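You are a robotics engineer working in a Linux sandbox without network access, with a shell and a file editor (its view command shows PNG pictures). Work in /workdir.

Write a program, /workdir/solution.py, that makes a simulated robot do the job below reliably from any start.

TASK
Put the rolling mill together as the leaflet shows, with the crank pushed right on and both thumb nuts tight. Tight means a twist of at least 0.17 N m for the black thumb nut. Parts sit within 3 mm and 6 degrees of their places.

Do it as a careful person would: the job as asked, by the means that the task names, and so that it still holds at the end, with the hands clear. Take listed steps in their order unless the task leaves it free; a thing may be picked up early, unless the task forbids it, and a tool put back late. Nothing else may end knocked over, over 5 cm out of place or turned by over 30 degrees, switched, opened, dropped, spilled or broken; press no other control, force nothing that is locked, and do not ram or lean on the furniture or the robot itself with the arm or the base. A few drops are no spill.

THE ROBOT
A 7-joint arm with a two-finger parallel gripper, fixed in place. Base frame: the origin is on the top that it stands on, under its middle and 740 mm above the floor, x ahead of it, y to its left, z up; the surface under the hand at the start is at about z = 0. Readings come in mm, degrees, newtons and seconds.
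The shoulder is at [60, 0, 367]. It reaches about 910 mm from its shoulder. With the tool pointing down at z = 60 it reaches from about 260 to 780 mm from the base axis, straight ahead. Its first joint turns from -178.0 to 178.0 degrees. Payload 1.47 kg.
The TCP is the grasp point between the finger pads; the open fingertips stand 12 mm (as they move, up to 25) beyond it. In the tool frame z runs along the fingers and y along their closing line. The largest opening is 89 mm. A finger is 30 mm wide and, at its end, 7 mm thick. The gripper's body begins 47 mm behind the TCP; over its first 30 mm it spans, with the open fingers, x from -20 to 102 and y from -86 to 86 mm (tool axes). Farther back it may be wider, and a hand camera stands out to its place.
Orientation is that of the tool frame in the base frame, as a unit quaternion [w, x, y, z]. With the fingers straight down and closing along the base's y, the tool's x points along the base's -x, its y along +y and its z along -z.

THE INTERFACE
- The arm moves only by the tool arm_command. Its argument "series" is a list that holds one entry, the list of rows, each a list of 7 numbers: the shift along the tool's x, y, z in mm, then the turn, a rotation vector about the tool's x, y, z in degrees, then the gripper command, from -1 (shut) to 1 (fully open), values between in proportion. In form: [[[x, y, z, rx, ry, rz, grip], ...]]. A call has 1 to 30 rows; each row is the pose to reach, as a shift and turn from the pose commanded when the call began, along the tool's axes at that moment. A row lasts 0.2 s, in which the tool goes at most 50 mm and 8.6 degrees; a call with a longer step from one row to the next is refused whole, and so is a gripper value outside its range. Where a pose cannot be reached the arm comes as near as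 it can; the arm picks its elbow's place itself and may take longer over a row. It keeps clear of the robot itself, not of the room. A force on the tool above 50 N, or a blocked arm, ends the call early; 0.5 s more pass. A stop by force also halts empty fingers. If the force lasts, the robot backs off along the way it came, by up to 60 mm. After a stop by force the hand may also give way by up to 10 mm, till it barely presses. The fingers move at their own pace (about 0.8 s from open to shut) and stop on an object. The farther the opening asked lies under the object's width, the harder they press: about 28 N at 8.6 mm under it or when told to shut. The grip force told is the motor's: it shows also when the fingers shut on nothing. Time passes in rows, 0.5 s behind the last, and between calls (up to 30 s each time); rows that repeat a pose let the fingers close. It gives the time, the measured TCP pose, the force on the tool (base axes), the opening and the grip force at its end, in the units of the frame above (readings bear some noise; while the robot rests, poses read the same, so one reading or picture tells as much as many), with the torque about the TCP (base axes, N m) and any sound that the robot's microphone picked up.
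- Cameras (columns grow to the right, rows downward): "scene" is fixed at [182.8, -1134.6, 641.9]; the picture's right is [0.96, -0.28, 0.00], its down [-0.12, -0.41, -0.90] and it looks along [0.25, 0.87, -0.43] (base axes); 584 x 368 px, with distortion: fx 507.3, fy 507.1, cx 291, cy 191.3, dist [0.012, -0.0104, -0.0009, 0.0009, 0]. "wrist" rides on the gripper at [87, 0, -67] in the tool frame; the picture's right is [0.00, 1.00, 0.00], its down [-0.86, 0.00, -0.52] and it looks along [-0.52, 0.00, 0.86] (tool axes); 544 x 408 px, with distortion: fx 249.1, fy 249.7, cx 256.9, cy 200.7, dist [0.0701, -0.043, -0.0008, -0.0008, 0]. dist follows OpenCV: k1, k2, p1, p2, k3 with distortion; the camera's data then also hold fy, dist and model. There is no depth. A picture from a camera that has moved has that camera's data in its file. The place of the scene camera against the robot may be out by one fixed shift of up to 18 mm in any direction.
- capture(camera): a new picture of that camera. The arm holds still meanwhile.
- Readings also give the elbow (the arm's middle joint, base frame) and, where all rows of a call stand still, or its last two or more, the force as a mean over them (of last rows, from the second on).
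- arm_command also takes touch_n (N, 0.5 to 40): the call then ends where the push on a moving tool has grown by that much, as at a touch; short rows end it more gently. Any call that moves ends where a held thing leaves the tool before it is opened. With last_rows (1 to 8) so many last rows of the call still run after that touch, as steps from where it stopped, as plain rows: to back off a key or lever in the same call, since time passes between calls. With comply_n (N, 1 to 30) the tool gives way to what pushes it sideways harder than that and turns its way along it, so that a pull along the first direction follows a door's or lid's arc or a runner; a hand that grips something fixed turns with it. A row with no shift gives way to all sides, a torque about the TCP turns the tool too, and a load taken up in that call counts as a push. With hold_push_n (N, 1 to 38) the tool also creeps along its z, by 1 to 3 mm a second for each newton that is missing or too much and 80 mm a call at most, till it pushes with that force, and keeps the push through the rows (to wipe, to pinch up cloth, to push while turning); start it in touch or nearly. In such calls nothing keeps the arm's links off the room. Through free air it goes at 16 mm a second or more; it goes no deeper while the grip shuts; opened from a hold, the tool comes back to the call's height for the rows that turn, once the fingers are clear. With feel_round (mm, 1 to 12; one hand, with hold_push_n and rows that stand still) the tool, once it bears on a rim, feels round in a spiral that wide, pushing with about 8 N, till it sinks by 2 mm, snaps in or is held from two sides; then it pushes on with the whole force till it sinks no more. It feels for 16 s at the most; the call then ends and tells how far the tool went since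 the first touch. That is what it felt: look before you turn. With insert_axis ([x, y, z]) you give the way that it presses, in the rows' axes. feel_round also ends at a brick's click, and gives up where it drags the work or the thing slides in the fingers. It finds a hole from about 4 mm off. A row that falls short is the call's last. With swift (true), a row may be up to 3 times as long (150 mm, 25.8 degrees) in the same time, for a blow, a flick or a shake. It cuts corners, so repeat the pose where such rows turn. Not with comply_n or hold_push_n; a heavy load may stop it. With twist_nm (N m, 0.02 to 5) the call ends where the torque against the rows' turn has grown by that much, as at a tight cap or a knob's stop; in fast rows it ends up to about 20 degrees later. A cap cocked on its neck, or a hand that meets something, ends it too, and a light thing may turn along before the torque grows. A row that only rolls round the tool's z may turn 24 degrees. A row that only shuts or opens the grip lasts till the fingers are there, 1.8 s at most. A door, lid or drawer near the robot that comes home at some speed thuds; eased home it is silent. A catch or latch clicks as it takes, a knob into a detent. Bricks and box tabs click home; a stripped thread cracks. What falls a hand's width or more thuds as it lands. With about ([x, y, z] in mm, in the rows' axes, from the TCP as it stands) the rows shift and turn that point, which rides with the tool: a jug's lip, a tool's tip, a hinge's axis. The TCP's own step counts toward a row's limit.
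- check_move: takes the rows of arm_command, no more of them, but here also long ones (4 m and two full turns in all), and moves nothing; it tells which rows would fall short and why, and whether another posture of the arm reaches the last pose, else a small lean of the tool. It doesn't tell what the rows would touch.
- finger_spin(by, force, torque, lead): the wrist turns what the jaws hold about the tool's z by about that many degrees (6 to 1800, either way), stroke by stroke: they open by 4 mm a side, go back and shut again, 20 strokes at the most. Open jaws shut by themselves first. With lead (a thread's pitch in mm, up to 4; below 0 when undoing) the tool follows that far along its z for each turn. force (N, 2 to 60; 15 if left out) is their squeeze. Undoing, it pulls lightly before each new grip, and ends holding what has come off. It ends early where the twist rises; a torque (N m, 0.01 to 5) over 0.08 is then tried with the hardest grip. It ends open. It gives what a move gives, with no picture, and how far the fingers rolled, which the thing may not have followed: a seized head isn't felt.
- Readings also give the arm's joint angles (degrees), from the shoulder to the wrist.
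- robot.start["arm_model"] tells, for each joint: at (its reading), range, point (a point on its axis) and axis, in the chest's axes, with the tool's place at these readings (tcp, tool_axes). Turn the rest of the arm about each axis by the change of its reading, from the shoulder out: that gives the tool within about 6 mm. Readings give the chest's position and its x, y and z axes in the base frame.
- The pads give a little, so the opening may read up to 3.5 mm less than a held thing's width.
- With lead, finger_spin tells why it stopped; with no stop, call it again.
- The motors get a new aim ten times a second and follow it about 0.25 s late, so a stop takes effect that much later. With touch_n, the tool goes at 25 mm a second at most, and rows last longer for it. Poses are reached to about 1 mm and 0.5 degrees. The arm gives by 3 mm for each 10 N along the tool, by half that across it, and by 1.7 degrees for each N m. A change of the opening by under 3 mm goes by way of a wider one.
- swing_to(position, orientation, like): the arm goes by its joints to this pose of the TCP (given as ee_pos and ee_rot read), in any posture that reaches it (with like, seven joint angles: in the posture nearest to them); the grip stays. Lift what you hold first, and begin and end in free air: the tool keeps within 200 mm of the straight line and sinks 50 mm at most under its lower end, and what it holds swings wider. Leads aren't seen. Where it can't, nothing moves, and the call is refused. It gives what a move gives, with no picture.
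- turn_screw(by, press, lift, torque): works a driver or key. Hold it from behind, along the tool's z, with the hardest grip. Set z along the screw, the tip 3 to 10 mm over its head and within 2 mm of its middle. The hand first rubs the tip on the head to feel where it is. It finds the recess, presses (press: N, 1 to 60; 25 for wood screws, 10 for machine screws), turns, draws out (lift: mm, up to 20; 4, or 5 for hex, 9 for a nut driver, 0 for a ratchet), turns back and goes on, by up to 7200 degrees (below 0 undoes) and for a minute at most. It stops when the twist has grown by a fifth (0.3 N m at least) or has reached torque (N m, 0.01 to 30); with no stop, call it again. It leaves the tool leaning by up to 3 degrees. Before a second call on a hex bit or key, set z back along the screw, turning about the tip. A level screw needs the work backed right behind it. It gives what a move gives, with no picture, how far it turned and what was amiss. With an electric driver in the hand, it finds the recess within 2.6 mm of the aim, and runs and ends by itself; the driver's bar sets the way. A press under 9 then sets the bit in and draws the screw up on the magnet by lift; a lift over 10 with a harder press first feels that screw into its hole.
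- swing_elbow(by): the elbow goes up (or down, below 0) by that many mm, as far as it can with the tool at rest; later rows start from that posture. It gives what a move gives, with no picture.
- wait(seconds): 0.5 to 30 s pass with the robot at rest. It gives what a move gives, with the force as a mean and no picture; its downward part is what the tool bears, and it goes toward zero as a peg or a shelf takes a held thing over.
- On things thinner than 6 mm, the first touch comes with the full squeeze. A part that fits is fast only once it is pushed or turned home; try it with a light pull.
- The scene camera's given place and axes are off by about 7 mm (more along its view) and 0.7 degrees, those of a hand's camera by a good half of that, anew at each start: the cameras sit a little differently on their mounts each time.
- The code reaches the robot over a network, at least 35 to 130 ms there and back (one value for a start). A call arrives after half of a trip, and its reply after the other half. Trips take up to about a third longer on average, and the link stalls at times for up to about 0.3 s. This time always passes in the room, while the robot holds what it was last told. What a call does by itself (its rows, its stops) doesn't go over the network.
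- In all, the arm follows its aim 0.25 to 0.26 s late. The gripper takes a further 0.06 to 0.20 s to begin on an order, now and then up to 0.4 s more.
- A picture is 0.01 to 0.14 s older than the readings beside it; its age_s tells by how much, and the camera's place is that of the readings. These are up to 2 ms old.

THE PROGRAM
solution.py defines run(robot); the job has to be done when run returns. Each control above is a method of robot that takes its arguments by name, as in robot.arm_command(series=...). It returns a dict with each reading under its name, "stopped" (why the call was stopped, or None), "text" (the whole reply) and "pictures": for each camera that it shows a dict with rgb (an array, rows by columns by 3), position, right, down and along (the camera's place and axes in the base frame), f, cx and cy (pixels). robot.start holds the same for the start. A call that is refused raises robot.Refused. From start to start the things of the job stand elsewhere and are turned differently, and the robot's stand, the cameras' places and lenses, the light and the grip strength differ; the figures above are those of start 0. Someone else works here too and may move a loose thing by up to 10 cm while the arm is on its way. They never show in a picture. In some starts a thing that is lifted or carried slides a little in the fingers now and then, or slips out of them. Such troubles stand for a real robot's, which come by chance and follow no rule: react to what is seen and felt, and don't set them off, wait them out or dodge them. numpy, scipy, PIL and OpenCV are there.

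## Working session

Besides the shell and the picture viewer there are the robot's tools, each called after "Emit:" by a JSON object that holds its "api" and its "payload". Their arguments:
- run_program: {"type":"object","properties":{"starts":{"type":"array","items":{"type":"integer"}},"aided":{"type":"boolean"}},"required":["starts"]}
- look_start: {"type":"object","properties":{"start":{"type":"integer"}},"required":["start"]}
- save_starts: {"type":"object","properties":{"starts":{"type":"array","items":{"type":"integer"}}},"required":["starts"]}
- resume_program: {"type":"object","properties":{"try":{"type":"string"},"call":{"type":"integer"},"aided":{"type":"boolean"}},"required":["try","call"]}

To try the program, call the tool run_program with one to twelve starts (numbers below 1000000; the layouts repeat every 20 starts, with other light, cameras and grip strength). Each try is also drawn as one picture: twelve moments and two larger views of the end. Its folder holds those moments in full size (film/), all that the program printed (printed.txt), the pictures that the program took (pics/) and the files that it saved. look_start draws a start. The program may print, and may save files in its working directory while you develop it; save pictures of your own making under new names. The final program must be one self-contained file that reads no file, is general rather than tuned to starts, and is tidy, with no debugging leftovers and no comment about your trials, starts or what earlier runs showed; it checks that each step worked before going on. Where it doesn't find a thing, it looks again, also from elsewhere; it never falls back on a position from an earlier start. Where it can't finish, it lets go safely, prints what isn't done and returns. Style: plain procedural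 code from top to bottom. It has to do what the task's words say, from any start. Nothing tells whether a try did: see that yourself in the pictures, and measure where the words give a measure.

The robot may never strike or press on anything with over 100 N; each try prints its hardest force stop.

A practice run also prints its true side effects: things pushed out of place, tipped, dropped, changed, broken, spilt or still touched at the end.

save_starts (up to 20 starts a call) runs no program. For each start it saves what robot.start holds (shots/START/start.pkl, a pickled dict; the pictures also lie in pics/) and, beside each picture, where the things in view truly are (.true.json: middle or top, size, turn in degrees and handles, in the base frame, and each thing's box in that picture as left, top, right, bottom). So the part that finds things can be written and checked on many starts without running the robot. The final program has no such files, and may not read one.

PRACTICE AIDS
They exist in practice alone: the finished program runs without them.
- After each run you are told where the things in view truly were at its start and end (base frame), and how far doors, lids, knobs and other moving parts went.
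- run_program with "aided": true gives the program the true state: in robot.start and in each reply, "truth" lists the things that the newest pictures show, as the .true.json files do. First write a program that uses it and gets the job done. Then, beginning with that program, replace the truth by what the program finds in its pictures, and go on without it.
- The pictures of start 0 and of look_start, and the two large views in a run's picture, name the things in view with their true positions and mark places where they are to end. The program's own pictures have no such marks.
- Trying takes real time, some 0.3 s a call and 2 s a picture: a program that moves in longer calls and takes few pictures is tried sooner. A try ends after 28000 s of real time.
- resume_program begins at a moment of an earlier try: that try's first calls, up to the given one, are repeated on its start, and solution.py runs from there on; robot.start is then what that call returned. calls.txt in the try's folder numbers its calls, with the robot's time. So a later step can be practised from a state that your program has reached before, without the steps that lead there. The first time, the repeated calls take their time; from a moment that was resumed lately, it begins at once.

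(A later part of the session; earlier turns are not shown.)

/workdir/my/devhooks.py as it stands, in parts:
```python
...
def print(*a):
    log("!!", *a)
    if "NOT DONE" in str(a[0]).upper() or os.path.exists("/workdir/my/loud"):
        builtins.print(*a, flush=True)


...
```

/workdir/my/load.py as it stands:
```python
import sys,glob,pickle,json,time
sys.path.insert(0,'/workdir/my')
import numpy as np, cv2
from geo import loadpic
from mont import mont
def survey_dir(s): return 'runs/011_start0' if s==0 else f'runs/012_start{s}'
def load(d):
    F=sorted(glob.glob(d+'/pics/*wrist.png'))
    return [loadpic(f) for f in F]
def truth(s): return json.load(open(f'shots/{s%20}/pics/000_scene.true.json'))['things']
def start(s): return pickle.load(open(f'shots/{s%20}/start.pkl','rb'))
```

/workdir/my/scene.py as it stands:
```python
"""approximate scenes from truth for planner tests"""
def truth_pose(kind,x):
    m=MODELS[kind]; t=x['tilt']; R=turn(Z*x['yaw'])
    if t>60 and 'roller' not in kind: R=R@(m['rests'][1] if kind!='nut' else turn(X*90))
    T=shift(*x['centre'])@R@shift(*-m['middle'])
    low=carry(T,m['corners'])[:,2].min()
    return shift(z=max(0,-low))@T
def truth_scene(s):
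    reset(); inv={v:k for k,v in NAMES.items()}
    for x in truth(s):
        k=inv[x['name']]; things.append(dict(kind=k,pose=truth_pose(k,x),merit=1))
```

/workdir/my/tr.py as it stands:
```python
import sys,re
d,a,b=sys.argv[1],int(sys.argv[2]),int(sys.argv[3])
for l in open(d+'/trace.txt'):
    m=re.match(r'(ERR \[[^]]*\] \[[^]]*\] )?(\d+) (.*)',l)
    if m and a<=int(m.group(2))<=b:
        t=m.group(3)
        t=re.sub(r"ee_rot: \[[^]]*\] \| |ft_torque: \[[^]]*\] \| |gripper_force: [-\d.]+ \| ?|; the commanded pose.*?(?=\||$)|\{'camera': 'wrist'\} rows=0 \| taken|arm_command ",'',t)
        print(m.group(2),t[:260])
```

View /workdir/runs/033_start73/film.png

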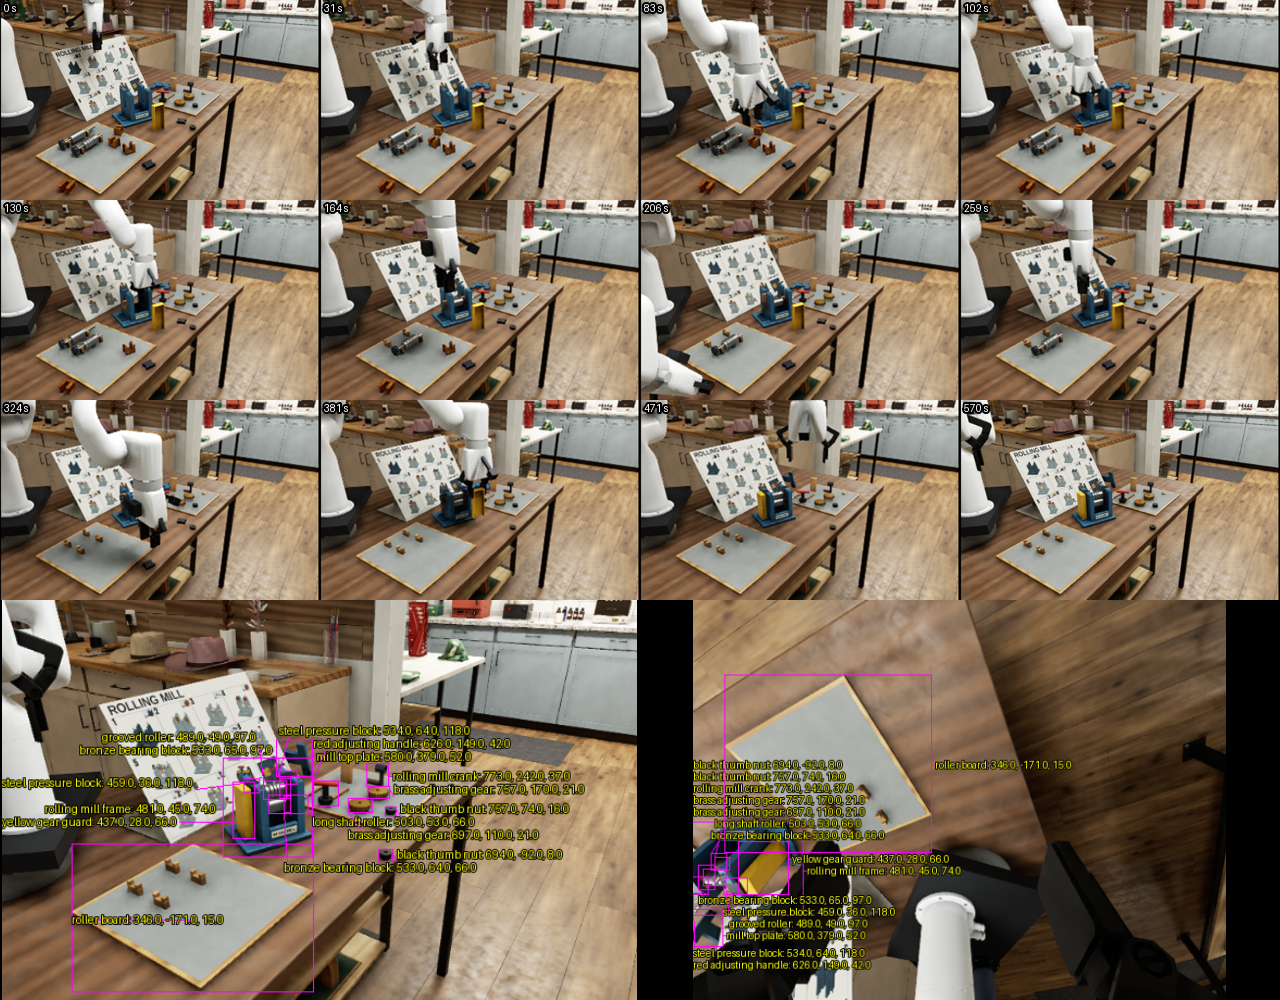

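```bash
cd /workdir && grep -n "plate" runs/033_start73/log.txt | cut -c1-200 | tail -12; python3 my/tr.py runs/033_start73 262 290 | cut -c1-200; ls runs/033_start73/pics | tail -80 | tr '\n' ' '
```

```text
123:!! plate: the grasp missed
124:  look 3 plate [663. 354.  19.] [('', 0.82, [677.0, 451.0, 10.0], 0)]
125:  look 3 plate [677. 451.  10.] [('', 0.84, [677.0, 450.0, 12.0], 0)]
126: plate aside=True cost 8.1 lean 0 call 265 t=438
130:!! plate: it slipped in the fingers or out of them
131:  look 6 plate [593. 411.  25.] []
132:  leads plate []
133:  leads plate []
134:  leads plate [(0.27, [499.0, -26.0, 76.0], 90)]
136:  look 3 plate [499. -26.  76.] []
137:  leads plate []
138:!! Not done: plate, nut, nut, gear, gear, handle, crank (the plate couldn't be fitted)
262 swing_to {'position': [553.1130996628841, 374.25683055675245, 439.0266850217607], 'orientation': [np.float64(-0.0002539888905748055), np.float64(0.9830678168564845), np.float64(0.18323986945528498
263 swing_to {'position': [526.9144331919116, 407.41467583352096, 439.77956816138914], 'orientation': [np.float64(1.249052742645914e-05), np.float64(0.20670553315993792), np.float64(0.978403200183803)
264 {} rows=8 | clock: 437.7 | ee_pos: [609.0, 479.1, 129.5] | ft_force: [-1.0, -0.6, 0.3] | finger_gap: 88.6 | joint angles: [46.6, 64.6, -3.1, 51.8, -13.9, 58.9, -104.1] | elbow: [259.9, 209.8, 444.
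265 capture 
266 {} rows=1 | clock: 442.7 | ee_pos: [609.3, 479.6, 129.2] | ft_force: [0.3, -0.1, -1.1] | mean force: [-0.11, 0.0, -0.26] | finger_gap: 39.8 | joint angles: [46.8, 64.8, -3.3, 51.6, -14.1, 58.8, -1
267 swing_to {'position': [620.3883157431404, 434.4456551717422, 104.7478326668395], 'orientation': [np.float64(0.0029332241514054753), np.float64(0.8684789906286465), np.float64(0.49571667858717366),
268 capture 
269 {} rows=3 | clock: 447.1 | ee_pos: [621.3, 433.8, 52.8] | ft_force: [0.3, 0.5, -1.1] | finger_gap: 39.8 | joint angles: [37.5, 74.1, 0.7, 44.8, -1.0, 61.2, -21.4] | elbow: [294.2, 183.6, 395.8] | 
270 {'touch_n': 6} rows=15 | clock: 450.6 | ee_pos: [620.1, 433.3, 28.0] | ft_force: [0.7, -0.2, 0.3] | finger_gap: 39.8 | joint angles: [37.5, 77.5, 0.7, 42.5, -1.0, 60.1, -21.4] | elbow: [297.9, 182
271 {} rows=1 | clock: 451.8 | ee_pos: [620.4, 433.6, 29.0] | ft_force: [-0.4, 0.6, 3.2] | mean force: [0.04, 0.03, 0.67] | finger_gap: 22.0 | joint angles: [37.3, 76.6, 0.9, 44.2, -0.9, 58.9, -21.6] 
272 capture 
273 {} rows=4 | clock: 453.5 | ee_pos: [620.2, 433.0, 87.2] | ft_force: [-0.4, -0.8, -5.2] | finger_gap: 22.0 | joint angles: [37.2, 69.6, 1.1, 47.2, -1.0, 63.5, -21.6] | elbow: [293.1, 179.5, 419.5] 
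274 {} rows=7 | clock: 455.3 | ee_pos: [592.4, 411.5, 163.6] | ft_force: [-0.9, -0.5, -5.3] | finger_gap: 0.1 | joint angles: [36.8, 51.9, 1.7, 66.5, -1.8, 62.6, -21.0] | elbow: [268.2, 157.0, 506.4] 
275 {} rows=1 | clock: 456.1 | ee_pos: [597.8, 416.2, 184.9] | ft_force: [0.4, 0.1, -0.2] | mean force: [0.01, -0.05, 0.86] | finger_gap: 0.1 | joint angles: [36.8, 50.4, 1.7, 66.0, -1.8, 62.7, -20.9]
276 {} rows=1 | clock: 457.8 | ee_pos: [598.2, 416.3, 185.4] | ft_force: [0.5, -0.2, -0.4] | mean force: [0.08, -0.01, -0.17] | finger_gap: 89.0 | joint angles: [36.8, 50.4, 1.7, 66.0, -1.8, 62.7, -20
277 swing_to {'position': [650.9349125879818, 387.41932989334657, 205.16336226893833], 'orientation': [np.float64(1.2039114517451453e-16), np.float64(0.9810199018433386), np.float64(-0.193907071008991
278 capture 
279 swing_to {'position': [568.3347611628485, 352.9021794824601, 205.1733685913432], 'orientation': [np.float64(-8.933384640712571e-17), np.float64(-0.5565728202419067), np.float64(0.8307988299028654)
280 capture 
281 swing_to {'position': [600.825035064878, 348.75808399016984, 205.16900916547362], 'orientation': [np.float64(1.0892420841279523e-16), np.float64(0.7526346211099518), np.float64(-0.6584384003888891
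282 capture 
283 swing_to {'position': [631.0138320512248, 361.36475760742115, 205.1635462358926], 'orientation': [np.float64(1.142201825352253e-16), np.float64(0.8974056163368738), np.float64(-0.44120648200931484
284 capture 
285 swing_to {'position': [572.4043798319863, -184.37457497956726, 309.5172580216654], 'orientation': [np.float64(-0.0004842550354680628), np.float64(-0.5930812216407316), np.float64(0.805142165045042
286 swing_to {'position': [173.62569106972333, -351.5415908949147, 321.83900805711204], 'orientation': [np.float64(-9.57884834439237e-18), np.float64(-0.15643446504023098), np.float64(0.98768834059513
287 capture 
288 swing_to {'position': [311.67976142777394, -270.19794604091476, 321.85482758137243], 'orientation': [np.float64(-2.2441727709574462e-17), np.float64(-0.3665012267242974), np.float64(0.930417567982
289 capture 
290 swing_to {'position': [402.4182843352575, -138.15744383258752, 321.87613936266416], 'orientation': [np.float64(-3.424068996706826e-17), np.float64(-0.5591929034707469), np.float64(0.82903757255504
319_wrist.json 319_wrist.png 321_wrist.json 321_wrist.png 325_wrist.json 325_wrist.png 327_wrist.json 327_wrist.png 329_wrist.json 329_wrist.png 331_wrist.json 331_wrist.png 333_wrist.json 333_wrist.png 335_wrist.json 335_wrist.png 337_wrist.json 337_wrist.png 340_wrist.json 340_wrist.png 343_wrist.json 343_wrist.png 345_wrist.json 345_wrist.png 347_wrist.json 347_wrist.png 349_wrist.json 349_wrist.png 351_wrist.json 351_wrist.png 353_wrist.json 353_wrist.png 355_wrist.json 355_wrist.png 357_wrist.json 357_wrist.png 359_wrist.json 359_wrist.png 361_wrist.json 361_wrist.png 364_wrist.json 364_wrist.png 366_wrist.json 366_wrist.png 368_wrist.json 368_wrist.png 371_wrist.json 371_wrist.png 373_wrist.json 373_wrist.png 375_wrist.json 375_wrist.png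 377_wrist.json 377_wrist.png 380_wrist.json 380_wrist.png 382_wrist.json 382_wrist.png 385_wrist.json 385_wrist.png 387_wrist.json 387_wrist.png 389_wrist.json 389_wrist.png 392_wrist.json 392_wrist.png 394_wrist.json 394_wrist.png 396_wrist.json 396_wrist.png 398_wrist.json 398_wrist.png 400_wrist.json 400_wrist.png 402_wrist.json 402_wrist.png 404_wrist.json 404_wrist.png 406_wrist.json 406_wrist.png 
```

```bash
cd /workdir && cat src/c_parts.py src/d_find.py
```

```text
# ------------------------------------------------------------------- parts

BOTH = (1, -1)
FULL_OPENING = 89.0
STAND_OFF = 77
LENS_ON_TOOL = shift(86.5, 0, -68) @ turn(Y * -31.1) @ turn(Z * 90)


def frame_solids():
    solids = [box(-86.5, 57.3, -61.3, 61.3, 0, 12.2), box(-77.2, -73.7, -23, 23, 12.2, 19), box(-53, -49.5, -23, 23, 12.2, 19)]
    for a in BOTH:
        solids += [box(32 * a, 47.8 * a, -13.7, 13.7, 12.2, 50), box(-32, 32, 40.8 * a, 49.8 * a, 12.2, 38.7),
                   box(-77.2, -49.5, 23 * a, 26.5 * a, 12.2, 19)]
        for b in BOTH:
            post = [oblong(32 * a, 47.8 * a, 13.7 * b, 49.8 * b, z) for z in (12.2, 122.1)]
            top = 148.4 if a == b else 134.6
            solids += [loft(post + [oblong(33.9 * a, 45.9 * a, 15.6 * b, 49.8 * b, 126)]),
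                       rod("z", 40 * a, 40 * b, [(126, 2.65), (top, 2.65)], 12)]
    return solids


def flanges(height):
    return [box(8.95 * a, 11.85 * a, 12.9 * b, 16.8 * b, 0, height) for a in BOTH for b in BOTH]


def bearing_solids():
    cheeks = [loft([oblong(-11.85, 11.85, inner * b, 12.9 * b, z) for inner, z in ((6.55, 0), (6.55, 27.3), (8.95, 31))])
              for b in BOTH]
    return [box(-11.85, 11.85, -6.55, 6.55, 0, 9.4)] + cheeks + flanges(31)


def roller_solids(end, lands):
    return [rod("x", 0, 0, [(-64, 16), (-54, 16)]), rod("x", 0, 0, [(-54, 5.9), (end, 5.9)], 12)] + [
        rod("x", 0, 0, [(a, 14.9), (b, 14.9)]) for a, b in lands]


def make_models():
    """Each kind of thing with its paint, the ways it may lie, and the turn about z that leaves it alike."""
    on_x, on_y, over = [turn(Y * 90 * a) for a in BOTH], [turn(X * 90 * a) for a in BOTH], turn(X * 180)
    stand = [box(-140, 140, -130, 220, 70, 100), rod("z", 0, 0, [(0, 125), (70, 125)], 12), rod("z", 60, 0, [(100, 64), (420, 64)], 12),
             rod("z", -100, 165, [(100, 40), (700, 40)], 12)]
    easel = loft([oblong(-210, 210, 0, 193, 0), oblong(-210, 210, 0, 193, 4), oblong(-210, 210, 150, 156, 270)])
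    cradles = [box(35.5 * a, 44.5 * a, y + 6.5 * b, y + 13.5 * b, 8, 30) for a in BOTH for b in BOTH for y in (35, 100)]
    rests = [box(-120, -5, y - 4, y + 4, 8, 16) for y in (40, 100)] + [rod("z", x, y, [(8, 9), (16, 9)], 12)
                                                                       for x, y in ((85, -75), (0, -40), (-85, -40))]
    rests += [box(29, 41, 56, 84, 8, 80), rod("x", 70, 66.6, [(41, 5), (67, 5)], 12), rod("z", 85, -75, [(16, 3), (24, 3)], 12)]
    lands = [(-27, -20.5), (-14.5, -9.8), (-5.2, 0.1), (3.2, 7.3), (9.8, 27)]
    guard = [box(-9.25, -6.95, -22, 22, 0, 108), box(-6.95, 9.25, -19.7, 19.7, 105.7, 107.85)]
    guard += [box(-6.95, 9.25, 19.7 * b, 22 * b, 0, 108) for b in BOTH]
    plate = [box(-29, 29, -18, 18, 0, 10)] + [box(29 * a, 51 * a, -51, 51, 0, 10) for a in BOTH]
    plate += [rod("z", x, 0, [(10, 3.9), (23.5, 3.9)], 12) for x in (-40, 0, 40)]
    plate_holes = [rod("z", 40 * a, 40 * b, [(0, 3.5), (10, 3.5)], 12) for a in BOTH for b in BOTH]
    tee = [rod("x", 0, 46.1, [(-27.9, 6), (27.9, 6)], 16), rod("z", 0, 0, [(10, 7.2), (42, 7.2)], 12)]
    crank = [rod("x", 0, 0, [(-12.35, 11), (12.35, 11)]), box(-5.5, 1.5, -5.4, 5.4, -47, -9),
             rod("x", 0, -39.7, [(1.5, 6.9), (36.5, 6.9)], 12)]
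    bores = [rod("x", 0, 0, [(0, 6.3), (12.35 * a, 6.3)], 12) for a in BOTH]
    nut = [rod("z", 0, 0, [(5.5, 12.2), (15, 12.2)]), rod("z", 0, 0, [(0, 5.5), (5.5, 5.5)], 12)]
    return {
        "frame": make_model(frame_solids(), spacing=3, paint="blue", painted=15),
        "stand": make_model(stand, spacing=5),
        "leaflet": make_model([loft([oblong(-210, 210, 0, 4, 4), oblong(-210, 210, 150, 154, 268)])], spacing=6),
        "easel": make_model([easel], spacing=6),
        "roller tray": make_model([box(-130, 130, -145, 145, 0, 8)] + cradles, [box(-123, 123, -138, 138, 0, 8)], spacing=4),
        "gear tray": make_model([box(-135, 135, -145, 145, 0, 8)] + rests, [box(-128, 128, -138, 138, 0, 8)], spacing=4),
        "plate": make_model(plate, plate_holes, spacing=2, paint="blue", painted=3, period=180, falls=[turn(X * 165), on_x[0]]),
        "guard": make_model(guard, spacing=2, paint="yellow", painted=4, falls=on_x + on_y + [over]),
        "gear": make_model([rod("z", 0, 0, [(0, 24), (10, 24)], 36)], [rod("z", 0, 0, [(0, 4.3), (10, 4.3)], 12)],
                           cog(24, 22.6, 25.5), paint="yellow", period=15),
        "handle": make_model(tee + [rod("z", 0, 0, [(0, 16), (10, 16)])], (), tee + cog(16, 14.6, 17.5),
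                             paint="red", period=180, falls=[turn(X * 103)]),
        "long roller": make_model(roller_solids(80, [(-27, 27)]), paint="dark"),
        "long shaft": make_model([rod("x", 0, 0, [(56, 5.9), (80, 5.9)], 12)]),
        "grooved roller": make_model(roller_solids(52, lands), paint="dark"),
        "crank": make_model(crank, bores, paint="dark", falls=[turn(X * 96 * a) for a in BOTH] + [turn(Y * -80)]),
        "bearing": make_model(bearing_solids(), paint="bronze", painted=3, period=180, falls=[on_x[0], on_y[0], over]),
        "pressure block": make_model([box(-11.85, 11.85, -12.9, 12.9, 0, 12)] + flanges(12), paint="dark", period=180,
                                     falls=[on_x[0], on_y[0]]),
        "nut": make_model(nut, [rod("z", 0, 0, [(5, 3), (15, 3)], 12)], paint="dark", period=0,
                          falls=[turn(Y * 50), on_x[0], over]),
    }


MODELS = make_models()


def fingertip(gap):
    """How far the fingertips stand beyond the TCP."""
    return np.sqrt(55 ** 2 - (gap / 2 - 9) ** 2) - 30


def finger_solids(gap):
    tip, side = fingertip(gap), gap / 2
    solids = []
    for b in BOTH:
        solids += [loft([oblong(-15, 15, side * b, (side + thick) * b, tip - back) for thick, back in ((7, 0), (13, 17), (13, 38))]),
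                   loft([oblong(-17, 17, side * b, (side + 14) * b, tip - 38), oblong(-19, 19, side * b, (0.75 * side + 54) * b, tip - 61),
                         oblong(-19, 19, 0, 60 * b, -100)])]
    return solids


PALM = [loft([oblong(-20, 20, -50, 50, -47), oblong(-34, 34, -50, 50, -110)]), box(58, 103, -23, 23, -115, -56),
        box(-56, -30, -22, 22, -118, -68), box(-40, 62, -42, 42, -190, -108)]


@functools.cache
def hand_model(gap):
    return make_model(finger_solids(gap) + PALM, spacing=1.6)


# ----------------------------------------------------------------- finding

WANTED = {"plate": 1, "guard": 1, "gear": 2, "handle": 1, "long roller": 1, "grooved roller": 1, "crank": 1,
          "bearing": 4, "pressure block": 2, "nut": 2}
BERTHS = {"roller tray": [(kind, shift(0, y, 28) @ turn(Z * yaw)) for kind in ("long roller", "grooved roller") for y in (34, 99) for yaw in (0, 180)],
          "gear tray": [("gear", shift(x, -40, 16)) for x in (-85, 0)]}
doubts = []


def known(kind):
    return next(thing for thing in things if thing["kind"] == kind)


def lacking(kind):
    return sum(thing["kind"] == kind for thing in things) < WANTED[kind]


def merit_of(thing):
    return thing["merit"]


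def inside(thing, points):
    return depth_in(MODELS[thing["kind"]]["solids"], carry(inverse(thing["pose"]), points))


def fixed_things():
    return [thing for thing in things if thing["kind"] not in WANTED or thing.get("seated")]


def loose_things():
    return [thing for thing in things if thing["kind"] in WANTED and not thing.get("seated")]


def floors_for(kind, place):
    """The heights at which a part may rest near a place: on the table, a tray or the mill."""
    heights, margin = {0, 8, 12} if "roller" in kind else {0, 8}, 40 if kind == "plate" else 15
    for thing in fixed_things():
        here = carry(inverse(thing["pose"]), place)[:2]
        heights |= {round(thing["pose"][2, 3] + solid["high"][2]) for solid in MODELS[thing["kind"]]["solids"]
                    if np.all((here > solid["low"][:2] - margin) & (here < solid["high"][:2] + margin))}
    return np.array(sorted(heights))


def find_frame(pictures):
    grid, votes = vote(pictures, (400, 100), 640, 70, 8)
    blue = ndimage.uniform_filter(votes[..., PAINTS.index("blue")] ** 2, 11)
    place = grid[np.unravel_index(blue.argmax(), blue.shape)]
    views = best_views(pictures, place, 5)
    if blue.max() > 0.3 and views:
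        pose = search("frame", place, views, [np.eye(4)], np.zeros(1), 28, 4)[0][1]
        return refine("frame", pose, views, ON_TABLE, (5, 3, 2, 1.5))


def plain_oblongs(pictures, length, width, count):
    """Poses of the best plain-coloured oblongs of that size on the table, clear of what is known."""
    grid, votes = vote(pictures, centre_of(known("frame")), 600, 12, 8)
    plain = votes[..., 0] * (np.maximum(np.abs(grid[..., 0]) - 170, np.abs(grid[..., 1] - 45) - 205) > 0)
    for thing in things:
        plain *= inside(thing, grid) < -10
    offsets = np.stack(np.meshgrid(*[np.arange(-280, 281, 8)] * 2, indexing="ij"), -1)
    yaws, merits = np.arange(0, 180, 3), []
    for yaw in yaws:
        out = (np.abs(offsets @ turn(Z * yaw)[:2, :2]) - (length / 2, width / 2)).max(-1)
        core, border = out < 0, (out >= 0) & (out < 30)
        merits.append(cv2.filter2D(plain, -1, core / core.sum() - 0.5 * border / border.sum(), borderType=cv2.BORDER_CONSTANT))
    merits = np.array(merits)
    for _ in range(count):
        k, i, j = np.unravel_index(merits.argmax(), merits.shape)
        yield shift(*grid[i, j, :2]) @ turn(Z * yaws[k])
        merits[:, np.linalg.norm(grid - grid[i, j], axis=2) < 0.8 * width] = -1


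def find_easel(pictures):
    def best(starts):
        poses = [refine("leaflet", start, pictures, ON_TABLE, (10, 7, 4, 2, 1.5)) for start in starts]
        return max((dict(kind="easel", pose=pose, merit=agreement("leaflet", pose, pictures)) for pose in poses), key=merit_of)

    easel = best(place @ turn(Z * yaw) @ shift(y=-95) for place in plain_oblongs(pictures, 420, 190, 2) for yaw in (0, 180))
    return best(easel["pose"] @ shift(x, y) for x in range(-120, 121, 20) for y in (-12, 0, 12))


def fit_tray(kind, place, pictures, offsets):
    views = best_views(pictures, place[:3, 3], 5, things)
    starts = [place @ shift(x, y) @ turn(Z * yaw) for x in offsets for y in offsets for yaw in (0, 90, 180, 270)]
    poses = [refine(kind, start, views, ON_TABLE, (8, 5, 3, 1.5)) for start in starts]
    return max((dict(kind=kind, pose=pose, merit=agreement(kind, pose, views, things)) for pose in poses), key=merit_of)


def find_trays(pictures, places):
    """Which tray lies at which of two places, and how it is turned."""
    for offsets in ([0], range(-50, 51, 25)):
        pairs = [[fit_tray(kind, place, pictures, offsets) for kind, place in zip(BERTHS, order)] for order in (places, places[::-1])]
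        trays = max(pairs, key=lambda pair: sum(map(merit_of, pair)))
        if min(map(merit_of, trays)) > 0.45:
            break
    return trays


def paint_spots(pictures, middle, reach, screens):
    """For each paint, the places where the pictures agree on a patch of it, the clearest first."""
    layers = [vote(pictures, middle, reach, height, 4, screens) for height in (12, 28, 50, 100, 142)]
    spots, grid = {}, layers[0][0]
    in_reach = (grid[..., 0] > 0) & (np.linalg.norm((grid - now["shoulder"])[..., :2], axis=2) < 910)
    for k, paint in enumerate(PAINTS[1:], 1):
        width = {"blue": 7, "yellow": 2.5}.get(paint, 1.3)
        strength = np.array([ndimage.gaussian_filter(votes[..., k] ** 2, width) for _, votes in layers])
        strength -= 1.5 * ndimage.grey_opening(strength.max(0), int(4 * width + 10))
        best = strength.max(0)
        peaks = np.argwhere((best == ndimage.maximum_filter(best, int(4 * width + 3))) & (best > 0.05))
        spots[paint] = [(best[i, j], layers[strength[:, i, j].argmax()][0][i, j])
                        for i, j in sorted(peaks.tolist(), key=lambda peak: -best[tuple(peak)]) if in_reach[i, j]]
    return spots


def paint_share(kind, pose, pictures, screens):
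    model = MODELS[kind]
    points, values = carry(pose, model["core"]), [[0]]
    for picture in pictures:
        pixels = project(picture, points)
        seen = in_view(picture, pixels) & ~screened(points, eye_of(picture), screens)
        values.append(sample(paints(picture), pixels, cv2.INTER_NEAREST)[seen, PAINTS.index(model["paint"])] / 255)
    return np.concatenate(values).mean()


def sunk(thing):
    """How deep a thing would stick in the table or a tray."""
    corners = carry(thing["pose"], MODELS[thing["kind"]]["corners"])
    floors = [8 * (inside(tray, corners * (1, 1, 0) + 4 * Z) > 2) for tray in things if "tray" in tray["kind"]]
    return max((floor - corners[:, 2]).max() for floor in [0, *floors])


def alike(a, b):
    """Whether two guesses are much the same."""
    return a["kind"] == b["kind"] and np.linalg.norm(centre_of(a) - centre_of(b)) < 15 and abs(a["pose"][2, 2] - b["pose"][2, 2]) < 0.5


def mistrust(thing):
    return min(0.24, 0.08 * sum(alike(thing, doubted) for doubted in doubts)) + 0.03 * max(0, sunk(thing) - 3)


def judge(kind, pose, pictures, screens):
    """A thing refined from a first guess, with how well the pictures bear it out."""
    pose = refine(kind, pose, pictures, screens=screens)
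    edges, paint = agreement(kind, pose, pictures, screens), paint_share(kind, pose, pictures, screens)
    if kind == "long roller":
        edges *= min(1, 0.5 + 2 * agreement("long shaft", pose, pictures, screens))
    thing = dict(kind=kind, pose=pose, merit=edges * min(1, 0.4 + 1.5 * paint), views=pictures, sure=False)
    thing.update(edges=edges, paint=paint)  #dev
    thing["merit"] -= mistrust(thing)
    return thing


FLIPS = [turn(180 * axis) for axis in (X, Y, Z)]
NUDGES = [turn(6 * a * axis) @ shift(*3 * a * np.roll(axis, 1)) for axis in (X, Y, Z) for a in BOTH]


def settle(guess, rivals, screens):
    """Of a guess, its rivals, its look-alikes and the poses near them, the one that explains most of the pictures."""
    kind, views, pose = guess["kind"], guess["views"], guess["pose"]
    middle = shift(*MODELS[kind]["middle"])

    def changed(change):
        return refine(kind, pose @ middle @ change @ inverse(middle), views, spreads=(4, 2.5, 1.5, 1), screens=screens)

    def worth(pose):
        return proof(kind, pose, views, screens, 0.35 + mistrust(dict(kind=kind, pose=pose)))

    pose = max([pose, *rivals, *map(changed, NUDGES)], key=worth)
    if kind not in ("pressure block", "gear"):
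        pose = max([pose, *map(changed, FLIPS)], key=worth)
    pose = max([pose, *map(changed, NUDGES)], key=worth)
    if kind == "guard" and pose[2, 0] < -0.9:
        pose = max([pose, changed(FLIPS[0])], key=lambda pose: worth(pose) + 0.3 * yellow_within(kind, pose, views))
    return judge(kind, pose, views, screens)


def overlap(thing, others):
    points = carry(thing["pose"], MODELS[thing["kind"]]["skin"])
    near = [o for o in others if np.linalg.norm(centre_of(o) - centre_of(thing)) < MODELS[o["kind"]]["radius"] + MODELS[thing["kind"]]["radius"]]
    deep = 6.5 if thing["kind"] == "crank" else 4.5
    return any(max(inside(o, points).max(), inside(thing, carry(o["pose"], MODELS[o["kind"]]["skin"])).max()) > deep
               or np.linalg.norm(centre_of(o) - centre_of(thing)) < 15 for o in near)


def leanings(kind):
    """The ways a part may lie, also with one side up on a tray's edge."""
    model, rests = MODELS[kind], []
    for rest in model["rests"]:
        upright = abs(rest[2, 2]) > 0.999
        sides = range(0, max(1, model["period"]) if upright else 360, 60 if upright else 90)
        rests += [rest] + [turn(carry(turn(Z * side), X * 18)) @ rest for side in sides if model["radius"] < 45]
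    return rests


def find_parts(pictures, wanted, middle, reach, closely=0, hints=()):
    """Look round a place for parts of the wanted kinds, besides the known things; the likeliest come first.
    Closely is the number of patches to try in all ways of leaning, in place of a quick look at many."""
    screens = [t for t in fixed_things() if "tray" not in t["kind"]]
    spots, guesses = paint_spots(pictures, middle, reach, screens), []
    for kind in wanted:
        model = MODELS[kind]
        taken = screens + [t for t in things if t["kind"] in WANTED]
        free = [place for _, place in spots[model["paint"]] if all(inside(t, place) < (0 if closely else -4) for t in taken)]
        free = sorted(free[:2 * closely], key=lambda place: np.linalg.norm(place - middle))[:closely] or free[:{"dark": 16, "bronze": 9}.get(model["paint"], 4)]
        starts = [*hints] + [tray["pose"] @ berth for tray in things for k, berth in BERTHS.get(tray["kind"], ()) if k == kind]
        for place in free:
            views = best_views(pictures, place, 4, screens)
            rests, pitch = (leanings(kind), 2.25) if closely else (model["rests"], 3)
            found = views and search(kind, place, views, rests, floors_for(kind, place), 9 if model["radius"] < 30 else 18, pitch)
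            guesses += [judge(kind, pose, pictures if closely else views, screens) for score, pose in found[:6 if closely else 2] if score > 0.1]
        for pose in starts:
            views = pictures if closely else best_views(pictures, centre_of(dict(kind=kind, pose=pose)), 4, screens)
            guesses.append(judge(kind, pose, views, screens))
    chosen = []
    for guess in sorted(guesses, key=merit_of, reverse=True):
        if guess["merit"] > 0.25 and not overlap(guess, things + chosen):
            rivals = [other["pose"] for other in guesses
                      if other["kind"] == guess["kind"] and other["merit"] > guess["merit"] - 0.2 and overlap(other, [guess])]
            often = sum(other["kind"] == guess["kind"] for other in chosen) > WANTED[guess["kind"]]
            settled = guess if often else settle(guess, rivals, screens)
            chosen.append(guess if overlap(settled, things + chosen) else settled)
    return sorted(chosen, key=merit_of, reverse=True)


def leads_for(kind, pictures):
    """Where a missing part may lie: its likeliest fits, and the clearest patches of its paint that nothing explains."""
    solid, middle = [t for t in things if "tray" not in t["kind"]], centre_of(known("frame"))
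    leads = find_parts(pictures, [kind], middle, 620)[:2]
    for strength, place in paint_spots(pictures, middle, 620, solid)[MODELS[kind]["paint"]]:
        tried = [t for t in doubts if t["kind"] == kind and t["merit"] < 0.45]
        fresh = all(np.linalg.norm(centre_of(t) - place) > 50 for t in leads + tried) and all(inside(t, place) < -12 for t in solid)
        if strength > 0.3 and place[2] < 60 and fresh:
            leads.append(dict(kind=kind, pose=shift(*place - MODELS[kind]["middle"]), merit=min(0.44, 0.6 * strength), sure=False))
    return sorted(leads, key=merit_of, reverse=True)[:4]
```

```bash
cd /workdir && cat > my/mont.py <<'E'
import sys,cv2,numpy as np,glob
d=sys.argv[1]; ids=sys.argv[2].split(','); cols=int(sys.argv[3]) if len(sys.argv)>3 else 3; sc=float(sys.argv[4]) if len(sys.argv)>4 else 0.75
ims=[]
for i in ids:
    f=glob.glob(f'{d}/pics/{int(i):03d}_wrist.png')
    if not f: print('no',i); continue
    im=cv2.imread(f[0]); im=cv2.resize(im,None,fx=sc,fy=sc,interpolation=cv2.INTER_AREA); cv2.putText(im,i,(5,18),0,0.6,(0,255,255),2); ims.append(im)
while len(ims)%cols: ims.append(ims[0]*0)
cv2.imwrite('my/t.png',np.vstack([np.hstack(ims[i:i+cols]) for i in range(0,len(ims),cols)]))
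E
ls runs/033_start73/pics | grep png | tr '\n' ' ' | sed 's/_wrist.png//g'; echo; sed -n 275,300p runs/033_start73/calls.txt | cut -c1-80; cat my/dev.py
```

```text
000_scene.png 000 003 006 008 010 012 015 017 019 023 025 028 032 035 037 040 042 049 054 060 066 071 076 082 088 094 099 104 110 115 119 125 131 135 138 141 146 153 162 166 172 177 183 187 189 193 197 202 208 211 214 216 221 225 230 236 239 243 249 254 257 261 267 273 277 280 283 291 293 296 301 304 309 315 317 319 321 325 327 329 331 333 335 337 340 343 345 347 349 351 353 355 357 359 361 364 366 368 371 373 375 377 380 382 385 387 389 392 394 396 398 400 402 404 406 
275 456.1 s arm_command
276 457.8 s arm_command
277 460.0 s swing_to
278 460.1 s capture
279 462.9 s swing_to
280 462.9 s capture
281 464.6 s swing_to
282 464.7 s capture
283 466.3 s swing_to
284 466.4 s capture
285 471.5 s swing_to
286 474.0 s swing_to
287 474.1 s capture
288 476.1 s swing_to
289 476.1 s capture
290 477.4 s swing_to
291 477.4 s capture
292 479.4 s swing_to
293 479.5 s capture
294 480.7 s swing_to
295 480.8 s capture
296 482.2 s swing_to
297 482.2 s capture
298 484.3 s swing_to
299 484.4 s capture
300 492.8 s swing_to
exec(open('my/load.py').read())
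for f in('a_head','b_solid','c_parts','d_sight','d_match'): exec(open(f'src/{f}.py').read())
now['shoulder']=np.array([60,0,367.])
def overlay(kind,T,p,sc=3,pad=12,gam=.7,screens=()):
    pts,uv,_,_=outline(MODELS[kind],T,p,400,screens)
    if len(uv)==0: return np.zeros((9,9,3),np.uint8)
    a=np.maximum(uv.min(0)-pad,0).astype(int); b=(uv.max(0)+pad).astype(int)
    im=p['rgb'][a[1]:b[1],a[0]:b[0],::-1]
    if sc>20: sc=sc/max(im.shape)
    im=cv2.resize(((im/255.)**gam*255).astype(np.uint8),None,fx=sc,fy=sc,interpolation=cv2.INTER_CUBIC)
    for q in (uv-a+.5)*sc-.5: cv2.circle(im,(int(round(q[0])),int(round(q[1]))),1,(0,255,0),-1)
    return im
def calibrated(s):
    now['mount']=np.eye(4)
    P=[make_picture(p,88.8) for p in load(survey_dir(s))]; now['white']=white_of(P)
    tr=[x for x in truth(s) if 'frame' in x['name']][0]
    T=shift(*tr['centre'][:2])@turn(Z*tr['yaw'])@shift(14.6)
    refine('frame',T,best_views(P,np.array(tr['centre']),8),np.array([.1,.1,0,0,0,1.]),(4,3,2.5,1.5,1),calibrate=True)
    return P
def ortho(P,T,xr,yr,z,sc,n=3,grid=20):
    loc=np.stack(np.meshgrid(np.arange(xr[0],xr[1],1/sc),np.arange(yr[1],yr[0],-1/sc),[z*1.]),-1)[:,:,0]; W=carry(T,loc)
    acc=0;cnt=0
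    for p in P:
        uv=project(p,W); w=in_view(p,uv)*(300/np.linalg.norm(W-eye_of(p),axis=2))**n
        acc=acc+sample(p['rgb'],uv,cv2.INTER_CUBIC)*w[...,None];cnt=cnt+w
    im=(acc/(cnt[...,None]+1e-12))[...,::-1].astype(np.uint8); g=im.copy()
    for u in range(int(np.ceil(xr[0]/grid))*grid,xr[1],grid):
        x=int((u-xr[0])*sc); cv2.line(g,(x,0),(x,9999),(0,255,0),1); [cv2.putText(i,str(u),(x+1,10),0,.33,(255,255,255),1) for i in(im,g)]
    for v in range(int(np.ceil(yr[0]/grid))*grid,yr[1],grid):
        y=int((yr[1]-v)*sc); cv2.line(g,(0,y),(9999,y),(0,255,0),1); [cv2.putText(i,str(v),(1,y-1),0,.33,(255,255,255),1) for i in(im,g)]
    return cv2.addWeighted(im,.75,g,.25,0)
exec(open('src/d_find.py').read())
def log(*a): print('   ',*a)
NAMES={'frame':'rolling mill frame','plate':'mill top plate','guard':'yellow gear guard','gear':'brass adjusting gear','handle':'red adjusting handle','long roller':'long shaft roller','grooved roller':'grooved roller','crank':'rolling mill crank','bearing':'bronze bearing block','pressure block':'steel pressure block','nut':'black thumb nut'}
def report(found,tr,allofthem=False):
    used=set(); line=[]
    for t in found:
        c=centre_of(t); d,i=min((np.linalg.norm(c-x['centre']),i) for i,x in enumerate(tr)); x=tr[i]
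        tilt=angle_between(t['pose'][:3,2],Z)
        ok=d<8 and x['name']==NAMES[t['kind']]
        if ok: used.add(i)
        if ok and not t.get('spare') and d<3 and not allofthem: line.append(f"{t['kind'][:4]} {t['merit']:.2f}/{d:.1f}"); continue
        if t['merit']>.3 or ok or not t.get('spare'): print(f"   {'ok ' if ok else 'BAD'} {'spare' if t.get('spare') else ''} {t['kind']} {c.round()} m={t['merit']:.2f} e={t['edges']:.2f} p={t['paint']:.2f} c={t.get('coarse',0):.2f} tilt {tilt:.0f} | {x['name']} d={d:.1f} tilt {x['tilt']}")
    print('   '+' '.join(line))
    for i,x in enumerate(tr):
        if i not in used and 'frame' not in x['name']: print('   MISSED',x['name'],x['centre'],x['tilt'])
for f in open("my/pieces").read().split()[6:]: exec(open(f).read())
exec(open('my/mock.py').read())
STANDING=things[0]
def reset(): things[:]=[STANDING]
exec(open("my/scene.py").read())
def state(d,tag='0'):
    st=pickle.load(open(glob.glob(f'{d}/state_{tag}_*')[0],'rb')); now.update(st['now']); things[:]=st['things']; return st
def pics(d,n=99):
    return [make_picture(loadpic(f),88.8) for f in sorted(glob.glob(d+'/pics/*wrist.png'))[:n]]
```

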